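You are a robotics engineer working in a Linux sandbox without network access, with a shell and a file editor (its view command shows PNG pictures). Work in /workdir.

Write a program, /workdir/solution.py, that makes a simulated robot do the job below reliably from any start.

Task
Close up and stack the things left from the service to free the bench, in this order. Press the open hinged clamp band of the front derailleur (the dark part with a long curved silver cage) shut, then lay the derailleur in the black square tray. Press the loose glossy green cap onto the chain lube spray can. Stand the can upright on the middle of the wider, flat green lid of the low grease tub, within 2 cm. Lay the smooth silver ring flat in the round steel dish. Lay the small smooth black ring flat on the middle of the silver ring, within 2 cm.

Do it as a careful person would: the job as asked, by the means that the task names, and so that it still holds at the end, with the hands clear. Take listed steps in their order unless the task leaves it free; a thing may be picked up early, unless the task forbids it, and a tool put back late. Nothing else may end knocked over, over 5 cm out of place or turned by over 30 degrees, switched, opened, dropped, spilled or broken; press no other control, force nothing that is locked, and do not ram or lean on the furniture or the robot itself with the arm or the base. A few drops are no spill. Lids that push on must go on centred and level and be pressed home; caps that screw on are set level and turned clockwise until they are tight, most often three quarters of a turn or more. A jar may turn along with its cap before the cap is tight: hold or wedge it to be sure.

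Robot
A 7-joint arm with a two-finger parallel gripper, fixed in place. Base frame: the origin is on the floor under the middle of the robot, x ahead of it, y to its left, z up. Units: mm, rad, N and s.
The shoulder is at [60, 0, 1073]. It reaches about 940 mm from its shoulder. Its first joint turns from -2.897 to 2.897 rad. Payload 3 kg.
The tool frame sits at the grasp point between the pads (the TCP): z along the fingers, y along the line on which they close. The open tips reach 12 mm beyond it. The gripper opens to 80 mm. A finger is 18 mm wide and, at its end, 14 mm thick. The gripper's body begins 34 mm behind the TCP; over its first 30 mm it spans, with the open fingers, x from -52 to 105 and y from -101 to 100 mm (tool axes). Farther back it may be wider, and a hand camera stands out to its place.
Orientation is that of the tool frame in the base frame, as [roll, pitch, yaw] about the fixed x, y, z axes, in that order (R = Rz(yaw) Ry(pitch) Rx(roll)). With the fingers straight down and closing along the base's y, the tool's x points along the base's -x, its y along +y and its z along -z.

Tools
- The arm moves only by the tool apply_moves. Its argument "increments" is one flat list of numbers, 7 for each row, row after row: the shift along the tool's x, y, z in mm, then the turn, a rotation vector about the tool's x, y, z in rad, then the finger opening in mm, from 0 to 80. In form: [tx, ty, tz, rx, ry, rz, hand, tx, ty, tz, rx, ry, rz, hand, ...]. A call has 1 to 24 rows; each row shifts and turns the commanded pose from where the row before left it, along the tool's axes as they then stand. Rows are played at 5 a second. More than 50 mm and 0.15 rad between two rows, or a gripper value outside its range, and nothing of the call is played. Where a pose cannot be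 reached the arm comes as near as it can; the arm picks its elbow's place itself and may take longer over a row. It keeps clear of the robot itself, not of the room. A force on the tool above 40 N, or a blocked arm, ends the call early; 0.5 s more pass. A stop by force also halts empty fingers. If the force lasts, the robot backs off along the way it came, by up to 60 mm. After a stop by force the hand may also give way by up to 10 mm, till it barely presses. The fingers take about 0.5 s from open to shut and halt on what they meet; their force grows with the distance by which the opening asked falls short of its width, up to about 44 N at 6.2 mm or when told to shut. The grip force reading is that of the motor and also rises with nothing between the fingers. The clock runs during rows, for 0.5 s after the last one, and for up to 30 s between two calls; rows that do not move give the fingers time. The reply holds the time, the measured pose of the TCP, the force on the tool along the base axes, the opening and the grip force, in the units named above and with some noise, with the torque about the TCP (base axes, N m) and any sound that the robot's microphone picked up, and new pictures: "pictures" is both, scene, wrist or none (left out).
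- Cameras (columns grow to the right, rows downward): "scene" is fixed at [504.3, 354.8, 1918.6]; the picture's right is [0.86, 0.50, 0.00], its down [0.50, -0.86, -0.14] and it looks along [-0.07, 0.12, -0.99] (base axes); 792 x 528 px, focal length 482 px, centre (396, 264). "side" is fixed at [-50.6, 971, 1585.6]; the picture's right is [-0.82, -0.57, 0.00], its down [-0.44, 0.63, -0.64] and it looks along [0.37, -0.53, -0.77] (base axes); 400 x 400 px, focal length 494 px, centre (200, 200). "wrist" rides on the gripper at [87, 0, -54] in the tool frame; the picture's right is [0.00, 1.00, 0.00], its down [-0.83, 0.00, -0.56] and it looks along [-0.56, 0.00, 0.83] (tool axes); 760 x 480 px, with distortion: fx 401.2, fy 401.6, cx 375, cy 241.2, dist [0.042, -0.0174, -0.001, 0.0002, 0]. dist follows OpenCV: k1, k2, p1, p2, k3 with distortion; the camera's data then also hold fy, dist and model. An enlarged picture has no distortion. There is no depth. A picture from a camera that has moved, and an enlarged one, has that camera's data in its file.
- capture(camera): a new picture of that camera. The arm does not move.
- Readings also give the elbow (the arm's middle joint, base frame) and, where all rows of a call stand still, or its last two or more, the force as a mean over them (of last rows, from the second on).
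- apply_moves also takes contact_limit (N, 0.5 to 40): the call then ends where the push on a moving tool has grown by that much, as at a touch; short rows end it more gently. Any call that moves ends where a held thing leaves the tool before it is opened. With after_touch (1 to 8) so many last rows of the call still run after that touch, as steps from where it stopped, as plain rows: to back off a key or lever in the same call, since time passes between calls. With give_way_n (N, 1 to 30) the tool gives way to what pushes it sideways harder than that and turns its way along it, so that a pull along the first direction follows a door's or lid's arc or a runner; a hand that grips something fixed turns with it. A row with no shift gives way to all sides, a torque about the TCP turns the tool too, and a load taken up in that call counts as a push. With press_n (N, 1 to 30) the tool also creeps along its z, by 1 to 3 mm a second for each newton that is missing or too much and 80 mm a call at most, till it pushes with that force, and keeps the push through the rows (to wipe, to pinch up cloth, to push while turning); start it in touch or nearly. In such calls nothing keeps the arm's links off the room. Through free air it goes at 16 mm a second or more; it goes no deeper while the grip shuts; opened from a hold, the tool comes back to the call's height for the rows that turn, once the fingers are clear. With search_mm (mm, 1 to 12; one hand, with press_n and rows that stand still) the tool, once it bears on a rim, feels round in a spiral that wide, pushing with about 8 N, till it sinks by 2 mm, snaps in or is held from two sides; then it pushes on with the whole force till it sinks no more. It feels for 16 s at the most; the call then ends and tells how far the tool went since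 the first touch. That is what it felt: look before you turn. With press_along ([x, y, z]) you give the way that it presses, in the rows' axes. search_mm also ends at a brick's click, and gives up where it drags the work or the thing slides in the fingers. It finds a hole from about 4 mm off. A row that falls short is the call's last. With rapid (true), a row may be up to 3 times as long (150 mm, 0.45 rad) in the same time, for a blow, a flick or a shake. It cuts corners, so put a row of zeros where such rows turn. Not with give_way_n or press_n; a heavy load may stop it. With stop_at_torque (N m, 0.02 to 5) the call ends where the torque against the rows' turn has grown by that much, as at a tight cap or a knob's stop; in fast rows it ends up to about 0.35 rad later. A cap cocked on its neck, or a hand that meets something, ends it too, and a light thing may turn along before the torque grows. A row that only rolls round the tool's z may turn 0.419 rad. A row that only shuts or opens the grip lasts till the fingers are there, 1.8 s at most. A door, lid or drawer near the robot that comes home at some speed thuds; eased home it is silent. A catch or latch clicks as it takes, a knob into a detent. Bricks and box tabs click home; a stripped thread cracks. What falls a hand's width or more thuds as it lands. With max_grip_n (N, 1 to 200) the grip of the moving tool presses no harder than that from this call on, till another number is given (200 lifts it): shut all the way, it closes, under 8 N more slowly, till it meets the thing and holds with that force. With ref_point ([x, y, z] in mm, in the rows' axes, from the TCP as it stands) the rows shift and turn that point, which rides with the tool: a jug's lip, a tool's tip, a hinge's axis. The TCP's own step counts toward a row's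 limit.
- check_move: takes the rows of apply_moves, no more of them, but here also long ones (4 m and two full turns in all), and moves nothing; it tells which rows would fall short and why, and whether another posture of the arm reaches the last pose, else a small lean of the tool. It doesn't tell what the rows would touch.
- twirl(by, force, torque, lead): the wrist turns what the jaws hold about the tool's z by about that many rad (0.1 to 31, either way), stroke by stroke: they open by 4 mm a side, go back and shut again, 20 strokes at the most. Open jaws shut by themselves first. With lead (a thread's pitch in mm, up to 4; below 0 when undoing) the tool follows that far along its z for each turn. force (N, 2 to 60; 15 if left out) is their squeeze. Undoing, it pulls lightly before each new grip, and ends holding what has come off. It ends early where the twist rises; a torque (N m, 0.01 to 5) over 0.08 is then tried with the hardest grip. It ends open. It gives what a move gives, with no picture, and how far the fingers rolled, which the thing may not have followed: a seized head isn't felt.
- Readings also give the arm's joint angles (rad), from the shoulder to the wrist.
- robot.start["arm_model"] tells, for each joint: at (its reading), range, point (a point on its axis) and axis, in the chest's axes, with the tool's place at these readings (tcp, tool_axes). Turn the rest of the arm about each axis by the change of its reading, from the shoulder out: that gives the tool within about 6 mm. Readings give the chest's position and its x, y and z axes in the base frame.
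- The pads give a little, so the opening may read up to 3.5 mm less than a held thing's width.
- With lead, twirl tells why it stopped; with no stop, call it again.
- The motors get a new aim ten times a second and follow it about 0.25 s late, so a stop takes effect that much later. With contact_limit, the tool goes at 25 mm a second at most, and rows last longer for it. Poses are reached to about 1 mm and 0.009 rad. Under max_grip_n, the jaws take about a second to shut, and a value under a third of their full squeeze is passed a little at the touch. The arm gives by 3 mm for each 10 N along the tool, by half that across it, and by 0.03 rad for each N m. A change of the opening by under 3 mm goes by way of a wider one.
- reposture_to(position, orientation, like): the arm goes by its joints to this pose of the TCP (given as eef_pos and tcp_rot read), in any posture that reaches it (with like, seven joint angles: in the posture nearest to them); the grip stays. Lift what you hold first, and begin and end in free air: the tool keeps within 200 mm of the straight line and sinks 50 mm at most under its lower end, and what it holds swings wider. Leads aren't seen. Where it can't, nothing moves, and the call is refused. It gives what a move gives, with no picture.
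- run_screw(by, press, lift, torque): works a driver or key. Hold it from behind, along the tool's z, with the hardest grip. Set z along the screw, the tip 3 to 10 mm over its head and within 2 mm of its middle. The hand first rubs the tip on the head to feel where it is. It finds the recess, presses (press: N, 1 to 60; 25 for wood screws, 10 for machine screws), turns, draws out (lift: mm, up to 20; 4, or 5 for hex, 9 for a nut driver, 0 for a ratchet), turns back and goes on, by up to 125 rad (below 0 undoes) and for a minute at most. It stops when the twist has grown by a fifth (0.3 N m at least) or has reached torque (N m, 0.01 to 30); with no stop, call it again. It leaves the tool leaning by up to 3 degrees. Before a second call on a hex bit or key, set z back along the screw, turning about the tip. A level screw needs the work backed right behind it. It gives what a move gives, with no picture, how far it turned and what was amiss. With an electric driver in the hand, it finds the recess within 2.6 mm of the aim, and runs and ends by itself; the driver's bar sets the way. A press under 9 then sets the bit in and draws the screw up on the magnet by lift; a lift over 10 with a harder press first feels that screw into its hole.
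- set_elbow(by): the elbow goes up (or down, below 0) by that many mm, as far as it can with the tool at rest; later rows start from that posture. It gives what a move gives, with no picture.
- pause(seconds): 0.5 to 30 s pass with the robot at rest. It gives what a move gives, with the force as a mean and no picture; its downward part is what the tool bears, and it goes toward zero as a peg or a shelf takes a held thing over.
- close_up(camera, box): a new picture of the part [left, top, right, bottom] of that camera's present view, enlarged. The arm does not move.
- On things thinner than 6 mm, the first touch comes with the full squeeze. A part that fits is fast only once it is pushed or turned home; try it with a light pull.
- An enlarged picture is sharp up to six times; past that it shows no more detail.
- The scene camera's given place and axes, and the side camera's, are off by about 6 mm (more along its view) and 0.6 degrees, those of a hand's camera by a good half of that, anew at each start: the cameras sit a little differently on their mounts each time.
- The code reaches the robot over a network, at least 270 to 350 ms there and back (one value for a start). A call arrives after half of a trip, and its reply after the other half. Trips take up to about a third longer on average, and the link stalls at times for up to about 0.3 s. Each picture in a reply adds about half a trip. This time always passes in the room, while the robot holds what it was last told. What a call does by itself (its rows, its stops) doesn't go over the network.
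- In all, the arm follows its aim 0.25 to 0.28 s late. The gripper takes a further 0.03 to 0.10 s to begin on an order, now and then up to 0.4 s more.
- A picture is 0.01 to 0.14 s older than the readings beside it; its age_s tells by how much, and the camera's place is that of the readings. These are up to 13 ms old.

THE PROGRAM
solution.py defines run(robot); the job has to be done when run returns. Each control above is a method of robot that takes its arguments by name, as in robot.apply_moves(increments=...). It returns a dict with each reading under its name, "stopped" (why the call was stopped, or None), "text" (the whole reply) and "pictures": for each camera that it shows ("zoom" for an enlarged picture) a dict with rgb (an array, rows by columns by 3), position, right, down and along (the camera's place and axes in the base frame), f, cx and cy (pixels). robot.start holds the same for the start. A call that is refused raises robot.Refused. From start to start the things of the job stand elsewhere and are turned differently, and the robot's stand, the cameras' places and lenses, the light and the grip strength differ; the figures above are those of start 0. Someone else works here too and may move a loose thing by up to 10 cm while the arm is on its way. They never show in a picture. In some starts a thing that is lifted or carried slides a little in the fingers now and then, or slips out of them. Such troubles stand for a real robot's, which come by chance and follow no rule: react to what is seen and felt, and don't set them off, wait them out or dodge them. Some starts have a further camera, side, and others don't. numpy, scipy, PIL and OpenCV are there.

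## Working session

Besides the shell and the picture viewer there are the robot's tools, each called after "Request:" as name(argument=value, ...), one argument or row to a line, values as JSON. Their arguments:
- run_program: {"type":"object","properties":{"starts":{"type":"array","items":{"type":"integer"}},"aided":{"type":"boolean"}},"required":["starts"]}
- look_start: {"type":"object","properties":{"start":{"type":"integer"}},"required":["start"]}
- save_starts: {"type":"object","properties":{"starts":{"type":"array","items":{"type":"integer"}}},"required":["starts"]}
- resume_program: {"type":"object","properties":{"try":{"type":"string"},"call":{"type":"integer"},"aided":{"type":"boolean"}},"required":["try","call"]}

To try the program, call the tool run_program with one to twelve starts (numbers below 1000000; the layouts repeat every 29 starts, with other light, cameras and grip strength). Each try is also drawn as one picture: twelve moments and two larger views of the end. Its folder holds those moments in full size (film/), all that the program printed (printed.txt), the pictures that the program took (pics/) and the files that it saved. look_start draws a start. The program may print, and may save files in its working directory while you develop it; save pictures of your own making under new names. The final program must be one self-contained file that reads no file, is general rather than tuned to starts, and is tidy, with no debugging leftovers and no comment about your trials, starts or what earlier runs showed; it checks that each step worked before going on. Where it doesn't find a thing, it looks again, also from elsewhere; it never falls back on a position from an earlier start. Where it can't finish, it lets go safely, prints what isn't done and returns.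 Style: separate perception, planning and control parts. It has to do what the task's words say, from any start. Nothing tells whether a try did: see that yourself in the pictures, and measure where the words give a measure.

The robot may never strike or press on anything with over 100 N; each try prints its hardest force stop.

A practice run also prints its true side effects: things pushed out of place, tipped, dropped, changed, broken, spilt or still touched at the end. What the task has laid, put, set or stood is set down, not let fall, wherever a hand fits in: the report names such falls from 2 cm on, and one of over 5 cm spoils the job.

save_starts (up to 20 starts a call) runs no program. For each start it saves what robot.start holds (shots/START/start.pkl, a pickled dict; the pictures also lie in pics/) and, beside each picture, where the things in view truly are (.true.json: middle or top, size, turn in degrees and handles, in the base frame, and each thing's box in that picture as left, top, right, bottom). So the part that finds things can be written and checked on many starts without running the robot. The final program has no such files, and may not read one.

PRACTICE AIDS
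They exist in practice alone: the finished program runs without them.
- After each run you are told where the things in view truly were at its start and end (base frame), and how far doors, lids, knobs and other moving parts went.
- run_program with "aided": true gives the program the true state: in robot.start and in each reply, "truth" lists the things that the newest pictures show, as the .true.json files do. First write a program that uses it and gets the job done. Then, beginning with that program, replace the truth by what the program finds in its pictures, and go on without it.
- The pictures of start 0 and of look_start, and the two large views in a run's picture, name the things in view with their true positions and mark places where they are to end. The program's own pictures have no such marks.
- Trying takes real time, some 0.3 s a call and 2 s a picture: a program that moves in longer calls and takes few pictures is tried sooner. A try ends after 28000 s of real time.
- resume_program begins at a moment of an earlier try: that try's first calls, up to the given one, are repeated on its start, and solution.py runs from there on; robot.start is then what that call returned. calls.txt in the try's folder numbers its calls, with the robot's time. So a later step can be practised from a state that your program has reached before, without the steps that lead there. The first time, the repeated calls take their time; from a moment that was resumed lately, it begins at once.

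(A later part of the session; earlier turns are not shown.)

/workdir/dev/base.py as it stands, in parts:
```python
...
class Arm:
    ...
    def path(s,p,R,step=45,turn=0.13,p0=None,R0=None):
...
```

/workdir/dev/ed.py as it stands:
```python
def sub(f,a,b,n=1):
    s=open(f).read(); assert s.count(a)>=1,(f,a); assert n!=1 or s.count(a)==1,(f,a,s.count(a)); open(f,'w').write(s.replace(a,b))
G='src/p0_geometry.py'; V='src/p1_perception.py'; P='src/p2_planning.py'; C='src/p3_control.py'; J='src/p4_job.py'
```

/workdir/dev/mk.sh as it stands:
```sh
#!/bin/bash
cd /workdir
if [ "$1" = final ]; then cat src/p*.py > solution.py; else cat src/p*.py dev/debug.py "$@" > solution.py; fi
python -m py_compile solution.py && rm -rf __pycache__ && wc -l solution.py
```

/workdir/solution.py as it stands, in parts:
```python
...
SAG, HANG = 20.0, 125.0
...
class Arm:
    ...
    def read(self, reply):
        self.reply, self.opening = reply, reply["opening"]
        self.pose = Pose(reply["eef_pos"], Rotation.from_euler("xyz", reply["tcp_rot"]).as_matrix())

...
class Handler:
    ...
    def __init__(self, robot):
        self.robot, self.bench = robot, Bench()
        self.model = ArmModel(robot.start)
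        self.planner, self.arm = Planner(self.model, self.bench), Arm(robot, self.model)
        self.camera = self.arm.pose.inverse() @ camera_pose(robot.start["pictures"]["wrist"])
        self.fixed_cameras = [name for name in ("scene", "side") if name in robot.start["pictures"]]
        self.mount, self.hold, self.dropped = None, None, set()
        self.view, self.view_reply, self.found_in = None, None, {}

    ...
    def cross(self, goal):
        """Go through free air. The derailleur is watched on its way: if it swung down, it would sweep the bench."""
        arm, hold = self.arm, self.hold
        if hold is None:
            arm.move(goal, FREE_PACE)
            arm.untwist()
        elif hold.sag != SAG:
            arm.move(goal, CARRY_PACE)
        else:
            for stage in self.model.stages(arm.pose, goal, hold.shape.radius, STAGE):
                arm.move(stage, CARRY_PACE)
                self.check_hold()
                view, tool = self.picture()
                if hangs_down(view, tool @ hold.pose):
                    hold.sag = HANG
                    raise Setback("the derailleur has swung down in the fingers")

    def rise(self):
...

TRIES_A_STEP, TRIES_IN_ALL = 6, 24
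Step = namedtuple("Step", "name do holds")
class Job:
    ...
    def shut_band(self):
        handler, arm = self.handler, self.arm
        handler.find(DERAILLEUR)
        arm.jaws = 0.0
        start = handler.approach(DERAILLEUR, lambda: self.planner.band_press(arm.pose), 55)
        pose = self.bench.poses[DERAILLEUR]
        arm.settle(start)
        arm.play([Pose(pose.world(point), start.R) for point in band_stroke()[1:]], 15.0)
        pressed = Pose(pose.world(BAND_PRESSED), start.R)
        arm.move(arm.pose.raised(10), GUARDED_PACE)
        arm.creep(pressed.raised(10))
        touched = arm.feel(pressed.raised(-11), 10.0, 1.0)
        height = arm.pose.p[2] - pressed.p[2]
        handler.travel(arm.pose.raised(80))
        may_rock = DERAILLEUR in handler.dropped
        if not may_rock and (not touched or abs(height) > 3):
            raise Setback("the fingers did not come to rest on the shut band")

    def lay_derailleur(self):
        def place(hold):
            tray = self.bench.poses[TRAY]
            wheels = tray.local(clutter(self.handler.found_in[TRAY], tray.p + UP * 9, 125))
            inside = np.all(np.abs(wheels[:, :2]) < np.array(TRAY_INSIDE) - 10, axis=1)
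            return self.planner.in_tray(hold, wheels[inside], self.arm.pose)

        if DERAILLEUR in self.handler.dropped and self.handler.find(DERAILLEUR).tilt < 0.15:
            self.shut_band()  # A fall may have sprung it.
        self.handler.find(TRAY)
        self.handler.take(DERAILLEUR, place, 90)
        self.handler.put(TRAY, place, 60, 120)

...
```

```bash
cd /workdir && grep -n "FAKE slide 6" runs/066_start7/log.txt && awk '/FAKE slide 10/{f=1} f' runs/066_start7/log.txt | cut -c1-215 | sed 's/ q \[[^]]*\]//' | head -150
```

```text
209:  402 FAKE slide 6
  312 FAKE slide 10
  314    plan 2.12 the black tray [749.93 0.57 785.00 -0.00 0.00 -1.66]
  316 #103 apply  3  t297 [571.7 487.4 846.0] F [0.4 -0.5 -2.8] op 15.9  | HELD true-tool [14 27 20] true-belief [-1 1 -17] tilt 19/0
  316       band truth 19.2
  317 #104 capture wrist eef [571.7 487.4 846.0]
  317       band truth 20.4
  318    HANG? True d 10 true tilt 20 band 20.4
  318 PRINT lay the derailleur in the tray: the derailleur has swung down in the fingers
  319 #105 pause  0  t301 [571.9 487.5 846.3] F [0.5 0.7 -1.3] op 15.9  | HELD true-tool [13 27 23] true-belief [0 2 -21] tilt 28/0
  319       band truth 28.1
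  319    plan 0.39 where the thing was taken [706.86 0.76 781.50 0.00 0.00 -0.32]
  321 #106 apply  4  t303 [571.2 487.7 906.1] F [0.8 0.5 -1.9] op 15.9  | HELD true-tool [12 28 25] true-belief [-0 3 -22] tilt 31/0
  321       band truth 30.8
  324 #107 apply 24 5.0 t308 [571.7 487.9 834.9] F [0.7 -0.1 -1.6] op 15.9  | HELD true-tool [12 27 25] true-belief [0 3 -22] tilt 32/0
  324       band truth 32.1
  327 #108 apply 21 5.0 t313 [571.9 487.9 791.1] F [-0.5 -0.8 0.4] op 15.9 touch | HELD true-tool [15 27 13] true-belief [-1 -0 -10] tilt 0/0
  327       band truth 0.2
  328 #109 apply  3  t314 [571.5 487.7 791.0] F [0.1 0.7 0.0] op 25.7  
  328 #110 apply  6  t316 [571.1 487.4 821.7] F [0.9 0.2 0.1] op 25.7  
  329 #111 apply  2  t318 [571.0 486.9 851.5] F [-0.6 -0.2 -0.6] op 25.7  
  330 #112 apply  7  t320 [571.9 487.3 1025.4] F [0.6 0.1 0.0] op 25.7  
  330 #113 apply  4  t322 [503.4 425.1 1025.6] F [1.0 -0.1 1.4] op 25.7  
  331 #114 apply  1  t323 [504.8 425.6 1025.1] F [0.3 0.8 -0.2] op 25.7  
  332 #115 capture wrist eef [504.8 425.6 1025.1]
  346    leads derailleur [543 487]1.64 [540 476]1.35 [541 476]1.34
  350 #116 apply 24  t340 [615.4 485.9 1025.1] F [1.1 0.1 -0.3] op 25.7  
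  350 #117 apply  1  t341 [614.6 485.6 1025.0] F [-0.1 0.0 0.3] op 25.7  
  351 #118 capture wrist eef [614.6 485.6 1025.0]
  363    leads derailleur [542 487]1.37 [554 484]1.28 [554 484]1.28
  368    LOCATED derailleur [542.6 487.1 778.8] tilt 0 stands match [0.87 0.75] base 275 true [541.0, 487.0, 778.0] tilt 0
  372 #119 apply  6  t357 [633.3 438.9 1025.3] F [0.2 -0.5 0.2] op 25.7  
  373 #120 apply  1  t358 [634.4 438.8 1025.5] F [-0.6 -0.5 0.3] op 25.7  
  374 #121 capture wrist eef [634.4 438.8 1025.5]
  377    seen derailleur [542.4 487.4 760.4] yaw 152 tilt 0 match 0.67 share 1.00 err [1.4 0.4]
  377    band 0
  379 #122 apply  9  t365 [720.9 328.1 1025.2] F [1.2 -1.1 0.6] op 25.7  
  380 #123 apply  1  t366 [720.9 328.0 1025.6] F [-0.7 -0.1 -0.1] op 25.7  
  381 #124 capture wrist eef [720.9 328.0 1025.6]
  381    seen black tray [703.3 402.8 760.4] yaw 148 tilt 0 match 0.89 share 1.00 err [0.3 -0.2]
  382 #125 apply  7  t370 [577.3 423.2 1025.5] F [-0.2 0.0 -0.2] op 25.7  
  383 #126 apply  1  t371 [577.4 424.2 1025.6] F [0.0 -0.8 -0.1] op 25.7  
  384 #127 capture wrist eef [577.4 424.2 1025.6]
  387    seen derailleur [542.6 487.1 760.4] yaw 152 tilt 0 match 0.79 share 1.00 err [1.6 0.1]
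  389    grip derailleur 2 ('[-26.2 -14.0 21.0]', 'rel 0.00', 'w 16')
  389    plan 0.55 the derailleur [706.92 0.76 781.40 0.00 0.00 -0.33]
  391 #128 apply 12  t380 [571.7 486.9 1025.4] F [-0.6 -0.4 -0.1] op 25.7  
  392 #129 apply 10  t383 [573.0 487.6 871.8] F [-0.6 -0.3 0.2] op 25.7  
  393 #130 capture wrist eef [573.0 487.6 871.8]
  396    seen derailleur [542.3 487.0 760.4] yaw 153 tilt 0 match 0.83 share 0.92 err [1.3 0.0]
  397 #131 apply 10 7.0 t389 [571.9 487.6 826.9] F [0.1 0.4 -1.2] op 25.7  
  399 #132 apply 14 6.0 t393 [570.6 487.6 788.0] F [-0.1 -0.2 -0.7] op 25.7  
  400 #133 apply  3  t395 [571.1 487.6 788.2] F [0.3 0.2 0.1] op 16.0  
  401 #134 apply  3  t397 [571.1 487.6 788.2] F [-0.8 -0.1 -0.2] op 15.9  
  402 #135 apply  6  t400 [571.3 487.1 803.7] F [-0.3 -0.9 -0.6] op 15.4  | HELD true-tool [13 27 26] true-belief [-1 1 -16] tilt 0/0
  402       band truth 9.1
  402 FAKE slide 6
  404    plan 2.08 the black tray [749.86 0.57 785.70 0.00 -0.00 -1.66]
  406 #136 apply  3  t403 [571.4 486.5 846.2] F [-0.1 -0.5 -2.1] op 15.4  | HELD true-tool [10 27 37] true-belief [1 4 -34] tilt 32/0
  406       band truth 40.8
  407 #137 capture wrist eef [571.4 486.5 846.2]
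  407    HANG? True d 6 true tilt 32 band 40.8
  407 PRINT lay the derailleur in the tray: the derailleur has swung down in the fingers
  409 #138 pause  0  t406 [571.5 486.4 846.0] F [0.3 -0.5 -0.8] op 15.4  | HELD true-tool [10 27 37] true-belief [1 4 -33] tilt 32/0
  409    plan 0.31 where the thing was taken [706.24 0.76 782.20 -0.00 -0.00 -0.33]
  410 #139 apply  4  t408 [571.6 487.6 908.1] F [0.4 0.8 -1.3] op 15.4  | HELD true-tool [6 27 43] true-belief [3 8 -40] tilt 49/0
  410       band truth 58.2
  413 #140 apply 24 5.0 t414 [571.3 488.2 835.6] F [0.1 0.2 -0.3] op 15.4  | HELD true-tool [11 27 36] true-belief [0 3 -32] tilt 27/0
  413       band truth 36.6
  414 #141 apply 22 5.0 t417 [570.4 488.4 803.5] F [-0.5 -0.9 0.8] op 15.4 touch | HELD true-tool [14 27 26] true-belief [-1 1 -22] tilt 0/0
  414       band truth 9.1
  415 #142 apply  3  t419 [570.5 488.4 803.5] F [-0.2 0.0 -0.3] op 25.7  
  416 #143 apply  6  t421 [571.6 487.8 833.7] F [-0.6 -0.1 -1.0] op 25.7  
  416 #144 apply  2  t422 [571.1 487.7 864.0] F [0.1 -0.6 -0.3] op 25.7  
  417 #145 apply  7  t425 [570.9 488.2 1024.8] F [-0.5 0.2 0.0] op 25.7  
  417 #146 apply  1  t426 [570.9 488.2 1025.0] F [0.4 -0.2 -0.1] op 25.7  
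  418 #147 apply  4  t427 [502.0 427.2 1025.9] F [0.1 -0.8 0.0] op 25.7  
  418 #148 apply  1  t428 [503.6 426.7 1025.7] F [-0.5 -0.3 0.8] op 25.7  
  419 #149 capture wrist eef [503.6 426.7 1025.7]
  430    leads derailleur [542 489]1.58 [539 479]1.37 [538 478]1.36
  434 #150 apply 24  t446 [614.3 486.2 1025.4] F [-0.1 0.0 -1.2] op 25.7  
  435 #151 apply  1  t447 [614.5 487.7 1025.5] F [-0.3 -0.6 0.2] op 25.7  
  436 #152 capture wrist eef [614.5 487.7 1025.5]
  444    leads derailleur [542 489]1.31 [553 486]1.28 [553 486]1.27
  447    LOCATED derailleur [542.0 489.2 778.8] tilt 0 stands match [0.88 0.75] base 275 true [540.0, 489.0, 778.0] tilt 0
  450 #153 apply  6  t461 [633.1 442.0 1025.0] F [-1.1 -0.3 -0.1] op 25.7  
  451 #154 apply  1  t462 [633.5 441.5 1026.2] F [0.4 -0.3 0.4] op 25.7  
  452 #155 capture wrist eef [633.5 441.5 1026.2]
  455    seen derailleur [541.7 489.5 760.4] yaw 154 tilt 0 match 0.67 share 1.00 err [1.7 0.5]
  455    band 5
  457 #156 apply  9  t468 [721.5 328.1 1024.8] F [0.3 0.6 -0.1] op 25.7  
  457 #157 apply  1  t469 [721.3 328.1 1026.3] F [0.1 0.0 -0.2] op 25.7  
  458 #158 capture wrist eef [721.3 328.1 1026.3]
  459    seen black tray [703.1 403.1 760.4] yaw 148 tilt 0 match 0.90 share 1.00 err [0.1 0.1]
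  460 #159 apply  7  t473 [575.8 425.7 1024.3] F [-0.7 0.4 0.4] op 25.7  
  460 #160 apply  1  t474 [575.9 425.9 1025.3] F [-0.1 -1.0 -0.2] op 25.7  
  461 #161 capture wrist eef [575.9 425.9 1025.3]
  465    seen derailleur [541.8 489.5 760.4] yaw 154 tilt 0 match 0.79 share 1.00 err [1.8 0.5]
  466    grip derailleur 2 ('[-26.2 -14.0 21.0]', 'rel 0.00', 'w 16')
  466    plan 0.54 the derailleur [708.65 0.76 781.40 0.00 0.00 -0.35]
  468 #162 apply 11  t482 [571.8 490.5 1025.8] F [0.6 0.0 -0.3] op 25.7  
  469 #163 apply 10  t485 [571.8 490.8 871.1] F [0.0 -0.8 -0.2] op 25.7  
  470 #164 capture wrist eef [571.8 490.8 871.1]
  473    seen derailleur [542.1 488.9 760.4] yaw 154 tilt 0 match 0.83 share 0.91 err [2.1 -0.1]
  475 #165 apply 12 7.0 t492 [571.0 489.8 821.6] F [-0.2 0.1 0.4] op 25.7  
  476 #166 apply 14 6.0 t496 [570.5 490.2 781.3] F [-0.5 0.1 0.0] op 25.7  
  477 #167 apply  3  t498 [570.9 489.9 781.4] F [0.5 -0.4 -0.3] op 16.4  
  478 #168 apply  3  t499 [570.9 489.9 781.4] F [-0.1 0.6 -0.4] op 16.3  
  479 #169 apply  6  t502 [571.6 490.2 795.8] F [-0.2 0.7 -2.0] op 16.3  | HELD true-tool [14 27 3] true-belief [-1 0 -0] tilt 0/0
  480    plan 2.07 the black tray [749.88 0.57 784.90 0.00 0.00 -1.66]
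  481 #170 apply  2  t504 [571.3 489.8 820.3] F [0.0 -0.2 -1.8] op 16.3  | HELD true-tool [14 27 3] true-belief [-1 -0 -1] tilt 0/0
  483 #171 capture wrist eef [571.3 489.8 820.3]
  483    HANG? False d 6 true tilt 0 band 9.1
  484 #172 apply  2  t506 [571.7 490.0 846.2] F [0.1 0.6 -2.9] op 16.3  | HELD true-tool [14 27 3] true-belief [-1 -0 -1] tilt 0/0
  485 #173 capture wrist eef [571.7 490.0 846.2]
  486    HANG? False d 6 true tilt 0 band 9.1
  487 #174 apply  2  t508 [589.6 479.2 846.2] F [-0.2 0.0 -1.4] op 16.3  | HELD true-tool [14 28 3] true-belief [-2 0 -1] tilt 0/0
  488 #175 capture wrist eef [589.6 479.2 846.2]
  488    HANG? False d 6 true tilt 0 band 9.1
  490 #176 apply  2  t510 [608.4 468.4 847.5] F [0.5 0.3 -1.1] op 16.3  | HELD true-tool [14 28 3] true-belief [-2 -1 -1] tilt 0/0
  491 #177 capture wrist eef [608.4 468.4 847.5]
  491    HANG? False d 6 true tilt 0 band 9.1
  492 #178 apply  2  t513 [624.2 456.8 846.0] F [0.4 0.5 -2.5] op 16.3  | HELD true-tool [15 27 23] true-belief [-0 -2 -20] tilt 31/0
  492       band truth 52.5
  493 #179 capture wrist eef [624.2 456.8 846.0]
  494    HANG? True d 6 true tilt 31 band 52.5
  494 PRINT lay the derailleur in the tray: the derailleur has swung down in the fingers
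  496 #180 pause  0  t517 [624.3 456.7 846.1] F [0.3 -0.1 -2.0] op 16.3  | HELD true-tool [16 27 23] true-belief [-0 -2 -21] tilt 31/0
  496    plan 0.48 where the thing was taken [707.69 0.76 781.40 0.00 -0.00 -0.35]
  497 #181 apply  7  t519 [624.9 456.9 951.8] F [1.1 -0.8 -0.8] op 16.3  | HELD true-tool [15 26 23] true-belief [-0 -2 -20] tilt 31/0
  499 #182 apply  6  t521 [570.2 489.7 951.3] F [-0.9 0.1 -0.9] op 16.3  | HELD true-tool [16 27 23] true-belief [-2 -2 -21] tilt 30/0
  500 #183 apply  3  t523 [571.3 490.5 906.8] F [-0.2 -0.1 -2.3] op 16.3  | HELD true-tool [16 27 23] true-belief [-2 -2 -20] tilt 31/0
  504 #184 apply 24 5.0 t528 [571.5 491.0 836.4] F [0.4 -0.2 -1.2] op 16.3  | HELD true-tool [15 26 22] true-belief [-1 -1 -20] tilt 31/0
  507 #185 apply 22 5.0 t533 [571.8 490.9 789.4] F [-0.2 -0.9 -0.1] op 16.3 touch | HELD true-tool [18 27 11] true-belief [-2 -3 -9] tilt 0/0
  507       band truth 22.0
  507 #186 apply  3  t535 [571.8 490.9 789.4] F [0.1 0.0 -0.8] op 26.1  
  508 #187 apply  6  t537 [571.4 491.0 819.6] F [-0.1 0.2 0.3] op 26.1  
  509 #188 apply  2  t538 [571.5 490.7 849.2] F [-0.2 0.6 -0.6] op 26.1  
  509 #189 apply  7  t540 [571.3 490.6 1025.9] F [0.0 -0.3 -0.4] op 26.1  
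  510 #190 apply  4  t542 [504.9 429.0 1024.7] F [-0.6 0.7 -0.1] op 26.1  
  510 #191 apply  1  t543 [505.6 429.0 1025.8] F [-0.1 -1.2 -0.6] op 26.1  
  511 #192 capture wrist eef [505.6 429.0 1025.8]
  522    leads derailleur [541 487]1.57 [538 477]1.36 [539 476]1.35
  526 #193 apply 24  t560 [613.1 485.4 1025.5] F [-0.2 -0.2 0.0] op 26.1  
  527 #194 capture wrist eef [613.1 485.4 1025.5]
  535    leads derailleur [541 487]1.31 [553 484]1.28 [553 484]1.27
  539    LOCATED derailleur [541.1 487.1 778.8] tilt 0 stands match [0.87 0.73] base 270 true [540.0, 487.0, 778.0] tilt 0
  542 #195 apply  6  t574 [632.4 439.8 1025.3] F [0.0 -0.4 -0.1] op 26.1  
  543 #196 capture wrist eef [632.4 439.8 1025.3]
  547    seen derailleur [541.0 487.1 760.4] yaw 154 tilt 0 match 0.68 share 1.00 err [1.0 0.1]
  547    band 20
```

```bash
cd /workdir && for f in runs/05[5-9]_*/log.txt runs/06*_*/log.txt; do awk '/band truth/{t=$4} $2=="band" && $3!="truth" && t!=""{printf "%d %s\n", t+0.5, $3}' $f; done | sort -n | uniq -c; sed -n '/def band_opening/,/^$/p' src/p1_perception.py; awk '/#196 capture/{f=1} f' runs/066_start7/log.txt | cut -c1-200 | sed 's/ q \[[^]]*\]//' | grep -v "capture\|leads" | sed -n 1,62p
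```

```text
     94 0 0
      8 0 5
      6 1 0
      1 1 10
      1 1 5
      1 9 5
      1 20 20
      1 22 20
      1 27 25
      1 30 25
      1 42 40
def band_opening(view, pose):
    """The angle by which the derailleur's band stands open in the picture."""
    angles = np.radians(np.arange(0, 111, 5))
    edges = [band_edges(angle) for angle in angles]
    return angles[np.argmax([support(view, pose.world(p), t @ pose.R.T)[0] for p, t in edges])]

  547    seen derailleur [541.0 487.1 760.4] yaw 154 tilt 0 match 0.68 share 1.00 err [1.0 0.1]
  547    band 20
  547 PRINT press the clamp band shut: it no longer holds
  550    seen derailleur [541.0 487.1 760.4] yaw 154 tilt 0 match 0.68 share 1.00 err [1.0 0.1]
  550    plan 0.24 the derailleur [740.14 0.78 826.91 0.00 0.00 -0.34]
  553 #197 apply 17  t586 [586.8 520.6 1025.2] F [-0.8 0.5 -0.8] op 0.2  
  554 #198 apply 10  t589 [586.3 520.3 881.7] F [-1.0 0.7 0.4] op 0.2  
  557    seen derailleur [541.1 486.7 760.4] yaw 154 tilt 0 match 0.89 share 0.78 err [1.1 -0.3]
  559 #200 apply 13 7.0 t595 [586.2 520.1 827.1] F [-0.5 0.0 -0.1] op 0.2  
  560 #201 apply 20 15.0 t600 [559.6 464.8 807.1] F [-0.6 -0.3 -0.3] op 0.2  
  560       band truth 6.8
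  561 #202 apply  4  t602 [559.9 465.3 817.6] F [0.3 0.1 0.1] op 0.2  
  562 #203 apply  4 7.0 t603 [566.9 479.5 817.1] F [0.2 -0.5 -1.8] op 0.2  
  563 #204 apply 21 10.0 t607 [567.3 479.4 806.8] F [-1.0 -0.7 1.1] op 0.2 touch 
  563       band truth -0.0
  564 #205 apply  3  t609 [566.8 480.4 886.9] F [0.3 0.1 -0.1] op 0.2  
  565 #206 apply  6  t611 [567.1 480.8 1025.7] F [-0.6 -0.5 -1.1] op 0.2  
  566 #207 apply 17  t615 [632.3 438.6 1025.0] F [0.7 -0.3 0.1] op 0.2  
  566 #208 apply  1  t616 [632.4 438.6 1025.1] F [-0.1 0.8 0.3] op 0.2  
  570    seen derailleur [542.7 488.1 760.4] yaw 156 tilt 0 match 0.68 share 1.00 err [1.7 0.1]
  570    band 0
  572 #210 apply  9  t622 [721.9 329.2 1026.2] F [0.7 0.8 -0.5] op 0.2  
  572 #211 apply  1  t623 [721.2 327.8 1026.1] F [-0.3 0.0 -0.5] op 0.2  
  574    seen black tray [705.3 401.1 760.4] yaw 148 tilt 0 match 0.89 share 1.00 err [0.3 -0.9]
  575 #213 apply  7  t627 [576.3 425.0 1024.3] F [0.2 -0.3 0.0] op 0.2  
  575 #214 apply  1  t628 [577.9 424.0 1025.7] F [-0.6 0.8 0.4] op 0.2  
  580    seen derailleur [542.3 488.5 760.4] yaw 156 tilt 0 match 0.79 share 1.00 err [1.3 0.5]
  581    grip derailleur 2 ('[-26.2 -14.0 21.0]', 'rel 0.00', 'w 16')
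  581    plan 0.54 the derailleur [708.95 0.76 781.40 0.00 0.00 -0.39]
  583 #216 apply 11  t636 [571.7 490.9 1025.4] F [-0.4 -0.2 0.3] op 26.1  
  584 #217 apply 10  t639 [571.3 490.9 870.4] F [-0.9 0.2 0.2] op 26.1  
  588    seen derailleur [542.5 487.7 760.4] yaw 156 tilt 0 match 0.83 share 0.91 err [1.5 -0.3]
  589 #219 apply 11 7.0 t645 [572.6 489.4 821.3] F [-0.2 -0.5 0.3] op 26.1  
  590 #220 apply 14 6.0 t649 [571.5 490.3 782.0] F [-1.1 0.1 -0.5] op 26.1  
  591 #221 apply  3  t651 [571.6 490.4 782.3] F [-0.5 0.1 0.2] op 16.0  
  592 #222 apply  3  t653 [571.6 490.4 782.3] F [-0.2 -0.7 1.2] op 15.9  
  594 #223 apply  6  t655 [571.8 490.3 797.0] F [0.5 0.2 -3.1] op 15.9  | HELD true-tool [15 27 4] true-belief [-1 0 -0] tilt 0/0
  596    plan 2.07 the black tray [750.44 0.56 785.80 0.00 -0.00 -1.68]
  598 #224 apply  2  t658 [571.3 490.2 822.7] F [-0.3 0.0 -1.7] op 15.9  | HELD true-tool [15 28 5] true-belief [-2 0 -1] tilt 0/0
  599    HANG? False d 6 true tilt 0 band -0.0
  601 #226 apply  2  t660 [572.6 490.4 847.1] F [-0.5 0.3 0.9] op 0.0  | HELD true-tool [12 3 69] true-belief [22 -7 -66] tilt 0/1
  601       band truth 41.8
  601 PRINT lay the derailleur in the tray: the derailleur left the fingers
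  602 #227 pause  0  t663 [572.3 490.4 846.7] F [1.1 0.4 -0.3] op 0.0  | HELD true-tool [12 3 69] true-belief [22 -7 -65] tilt 0/0
  602 #228 apply  7  t664 [572.3 490.4 846.8] F [0.0 0.4 1.5] op 0.0 STOP stopped in row 1: the held thing left the tool; the commanded pose is now the measured one 
  602 PRINT freeing the hand: stopped in row 1: the held thing left the tool; the commanded pose is now the measured one
  603 #229 pause  0  t667 [572.3 490.4 846.7] F [-0.7 -0.1 0.6] op 0.0  
  604 #230 apply  7  t670 [572.7 490.6 1025.1] F [0.6 0.1 0.9] op 0.0  
  604 #231 apply  4  t671 [504.3 426.7 1025.5] F [-0.5 0.3 -0.8] op 0.0  
  605 #232 apply  1  t672 [505.5 426.1 1026.0] F [0.3 0.1 0.5] op 0.0  
  622 #234 apply 24  t690 [639.3 479.2 1025.6] F [0.4 -0.6 -0.2] op 0.0  
  622 #235 apply  1  t692 [639.1 478.4 1024.9] F [-0.3 0.1 0.3] op 0.0  
  639    LOCATED derailleur [567.0 481.0 778.8] tilt 0 stands match [0.87 0.72] base 291 true [565.0, 481.0, 778.0] tilt 0
  643 #237 apply  1  t708 [639.2 478.3 1025.0] F [0.1 0.6 -0.5] op 0.0  
  643 #238 apply  6  t710 [659.4 438.1 1026.1] F [-0.2 -0.6 0.5] op 0.0  
  644 #239 apply  1  t711 [658.5 437.9 1025.4] F [0.1 0.3 -0.2] op 0.0  
  650    seen derailleur [567.2 481.1 760.4] yaw 163 tilt 0 match 0.72 share 1.00 err [2.2 0.1]
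  650    band 40
  650 PRINT press the clamp band shut: it no longer holds
  654    seen derailleur [567.2 481.1 760.4] yaw 163 tilt 0 match 0.72 share 1.00 err [2.2 0.1]
  654    plan 0.23 the derailleur [755.24 0.76 826.91 0.00 0.00 -0.52]
  658 #241 apply 16  t725 [606.9 521.3 1025.6] F [-1.1 0.2 -0.2] op 0.0  
```

```bash
cd /workdir && cat > /tmp/e4.py <<'EOF'
import sys; sys.path.insert(0,'dev')
from ed import *
for f in (C,J):
    s=open(f).read().replace('handler.dropped','handler.jolted').replace('self.dropped','self.jolted'); open(f,'w').write(s)
sub(C,'''                    hold.sag = HANG
''','''                    hold.sag = HANG
                    self.jolted.add(hold.shape)
''')
sub(J,"# A fall may have sprung it.","# A fall or a swing may have sprung it.")
sub(J,"TRIES_A_STEP, TRIES_IN_ALL = 6, 24","TRIES_A_STEP, TRIES_IN_ALL = 8, 30")
EOF
python /tmp/e4.py && dev/mk.sh final && diff /tmp/final_v4.py solution.py; awk 'length>120' solution.py; python -m pyflakes solution.py 2>&1 | head; md5sum solution.py
```

```text
2050 solution.py
759a760,769
> def hangs_down(view, expected):
>     """Whether the held derailleur shows clearly better swung far down about its band's hinge than nearly level."""
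>     def match(degrees, depths):
>         poses = [expected @ Pose().turned([-math.radians(angle), 0, 0], HINGE).raised(-depth)
>                  for angle in degrees for depth in depths]
>         return max(shape_support(view, DERAILLEUR, pose, 1.0)[0] for pose in poses)
> 
>     return match(range(18, 55, 3), range(0, 21, 2)) > match(range(0, 16, 3), range(-2, 9, 2)) + 0.05
> 
> 
974a985,986
> # How far the derailleur's body may sink about its band's hinge: in a sound hold, and once the band has slid.
> SAG, HANG = 20.0, 125.0
1043a1056,1060
>     def span(self, start, end):
>         """How far the tool shifts and turns on its way from start to end, at most."""
>         marks = self.between(start, end, np.linspace(0, 1, 7))
>         return 6 * np.max([a.gap(b) for a, b in zip(marks, marks[1:])], axis=0)
> 
1046,1047c1063
<         marks = self.between(start, end, np.linspace(0, 1, 7))
<         shift, turn = 6 * np.max([a.gap(b) for a, b in zip(marks, marks[1:])], axis=0)
---
>         shift, turn = self.span(start, end)
1050a1067,1071
>     def stages(self, start, end, radius, length):
>         """Poses from start to end between which no point within the radius of the tool goes farther than length."""
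>         count = max(1, math.ceil(self.span(start, end) @ [1, radius] / length))
>         return self.between(start, end, np.arange(1, count + 1) / count)
> 
1061c1082
<     """A thing in the hand: its shape, the grip, its pose in the tool's frame, and where it was taken."""
---
>     """A thing in the hand: its shape, the grip, its pose in the tool's frame, where it was taken, and its sag."""
1065a1087
>         self.sag = SAG if shape is DERAILLEUR else 0.0
1142c1164
< GRIPS = {DERAILLEUR: [Grip(0.0, Pose([HINGE[0], -14, 24], R), BAND_WIDTH, BAND_WIDTH + 10) for R in CLAMP_SIDES],
---
> GRIPS = {DERAILLEUR: [Grip(0.0, Pose([HINGE[0], -14, 21], R), BAND_WIDTH, BAND_WIDTH + 10) for R in CLAMP_SIDES],
1146d1167
< SAG = {DERAILLEUR: 20.0}  # Its body may swing down about the band's hinge while it is carried.
1367c1388
<         hull, sag = hold.shape.hull, SAG.get(hold.shape, 5.0)
---
>         hull, sag = hold.shape.hull, max(hold.sag, 5.0)
1384a1406
> STAGE = 45.0  # How far the derailleur is carried between two looks at it.
1481c1503
<         self.mount, self.hold, self.dropped = None, None, set()
---
>         self.mount, self.hold, self.jolted = None, None, set()
1492,1494c1514
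<                 arm.move(pose.at_height(max(pose.p[2], height)), pace)
<                 if self.hold is None:
<                     arm.untwist()
---
>                 self.cross(pose.at_height(max(pose.p[2], height)))
1503a1524,1541
>     def cross(self, goal):
>         """Go through free air. The derailleur is watched on its way: if it swung down, it would sweep the bench."""
>         arm, hold = self.arm, self.hold
>         if hold is None:
>             arm.move(goal, FREE_PACE)
>             arm.untwist()
>         elif hold.sag != SAG:
>             arm.move(goal, CARRY_PACE)
>         else:
>             for stage in self.model.stages(arm.pose, goal, hold.shape.radius, STAGE):
>                 arm.move(stage, CARRY_PACE)
>                 self.check_hold()
>                 view, tool = self.picture()
>                 if hangs_down(view, tool @ hold.pose):
>                     hold.sag = HANG
>                     self.jolted.add(hold.shape)
>                     raise Setback("the derailleur has swung down in the fingers")
> 
1515,1516c1553,1554
<     def look(self):
<         """The hand camera's picture from here, with the fingers and what they hold left out.
---
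>     def picture(self):
>         """A new picture of the hand camera with the fingers left out, and the tool's pose in it.
1519a1558,1566
>         picture = self.robot.capture(camera="wrist")["pictures"]["wrist"]
>         tool = Pose(self.arm.pose.p, camera_pose(picture).R @ self.camera.R.T)
>         view = View(picture, tool @ self.camera, self.mount)
>         for hull in finger_hulls(self.arm.opening):
>             view.hide(tool.world(hull))
>         return view, tool
> 
>     def look(self):
>         """The hand camera's picture from here, with the fingers and what they hold left out."""
1521,1525c1568
<             picture = self.robot.capture(camera="wrist")["pictures"]["wrist"]
<             tool = Pose(self.arm.pose.p, camera_pose(picture).R @ self.camera.R.T)
<             view = View(picture, tool @ self.camera, self.mount)
<             for hull in finger_hulls(self.arm.opening):
<                 view.hide(tool.world(hull))
---
>             view, tool = self.picture()
1716c1759
<         sag = SAG.get(self.hold.shape, 0.0)
---
>         sag = self.hold.sag
1811c1854
<             self.dropped.add(hold.shape)
---
>             self.jolted.add(hold.shape)
1815c1858,1859
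<                 self.travel(self.chosen(self.planner.back(hold, arm.pose), "where the thing was taken").raised(45))
---
>                 origin = self.chosen(self.planner.back(hold, arm.pose), "where the thing was taken")
>                 self.travel(origin.raised(max(45, hold.sag)))
1824c1868
< TRIES_A_STEP, TRIES_IN_ALL = 6, 24
---
> TRIES_A_STEP, TRIES_IN_ALL = 8, 30
1856c1900
<         may_rock = DERAILLEUR in handler.dropped
---
>         may_rock = DERAILLEUR in handler.jolted
1867,1868c1911,1912
<         if DERAILLEUR in self.handler.dropped and self.handler.find(DERAILLEUR).tilt < 0.15:
<             self.shut_band()  # A fall may have sprung it.
---
>         if DERAILLEUR in self.handler.jolted and self.handler.find(DERAILLEUR).tilt < 0.15:
>             self.shut_band()  # A fall or a swing may have sprung it.
python3.13: No module named pyflakes
955544f2d30023060b94862633681752  solution.py
```

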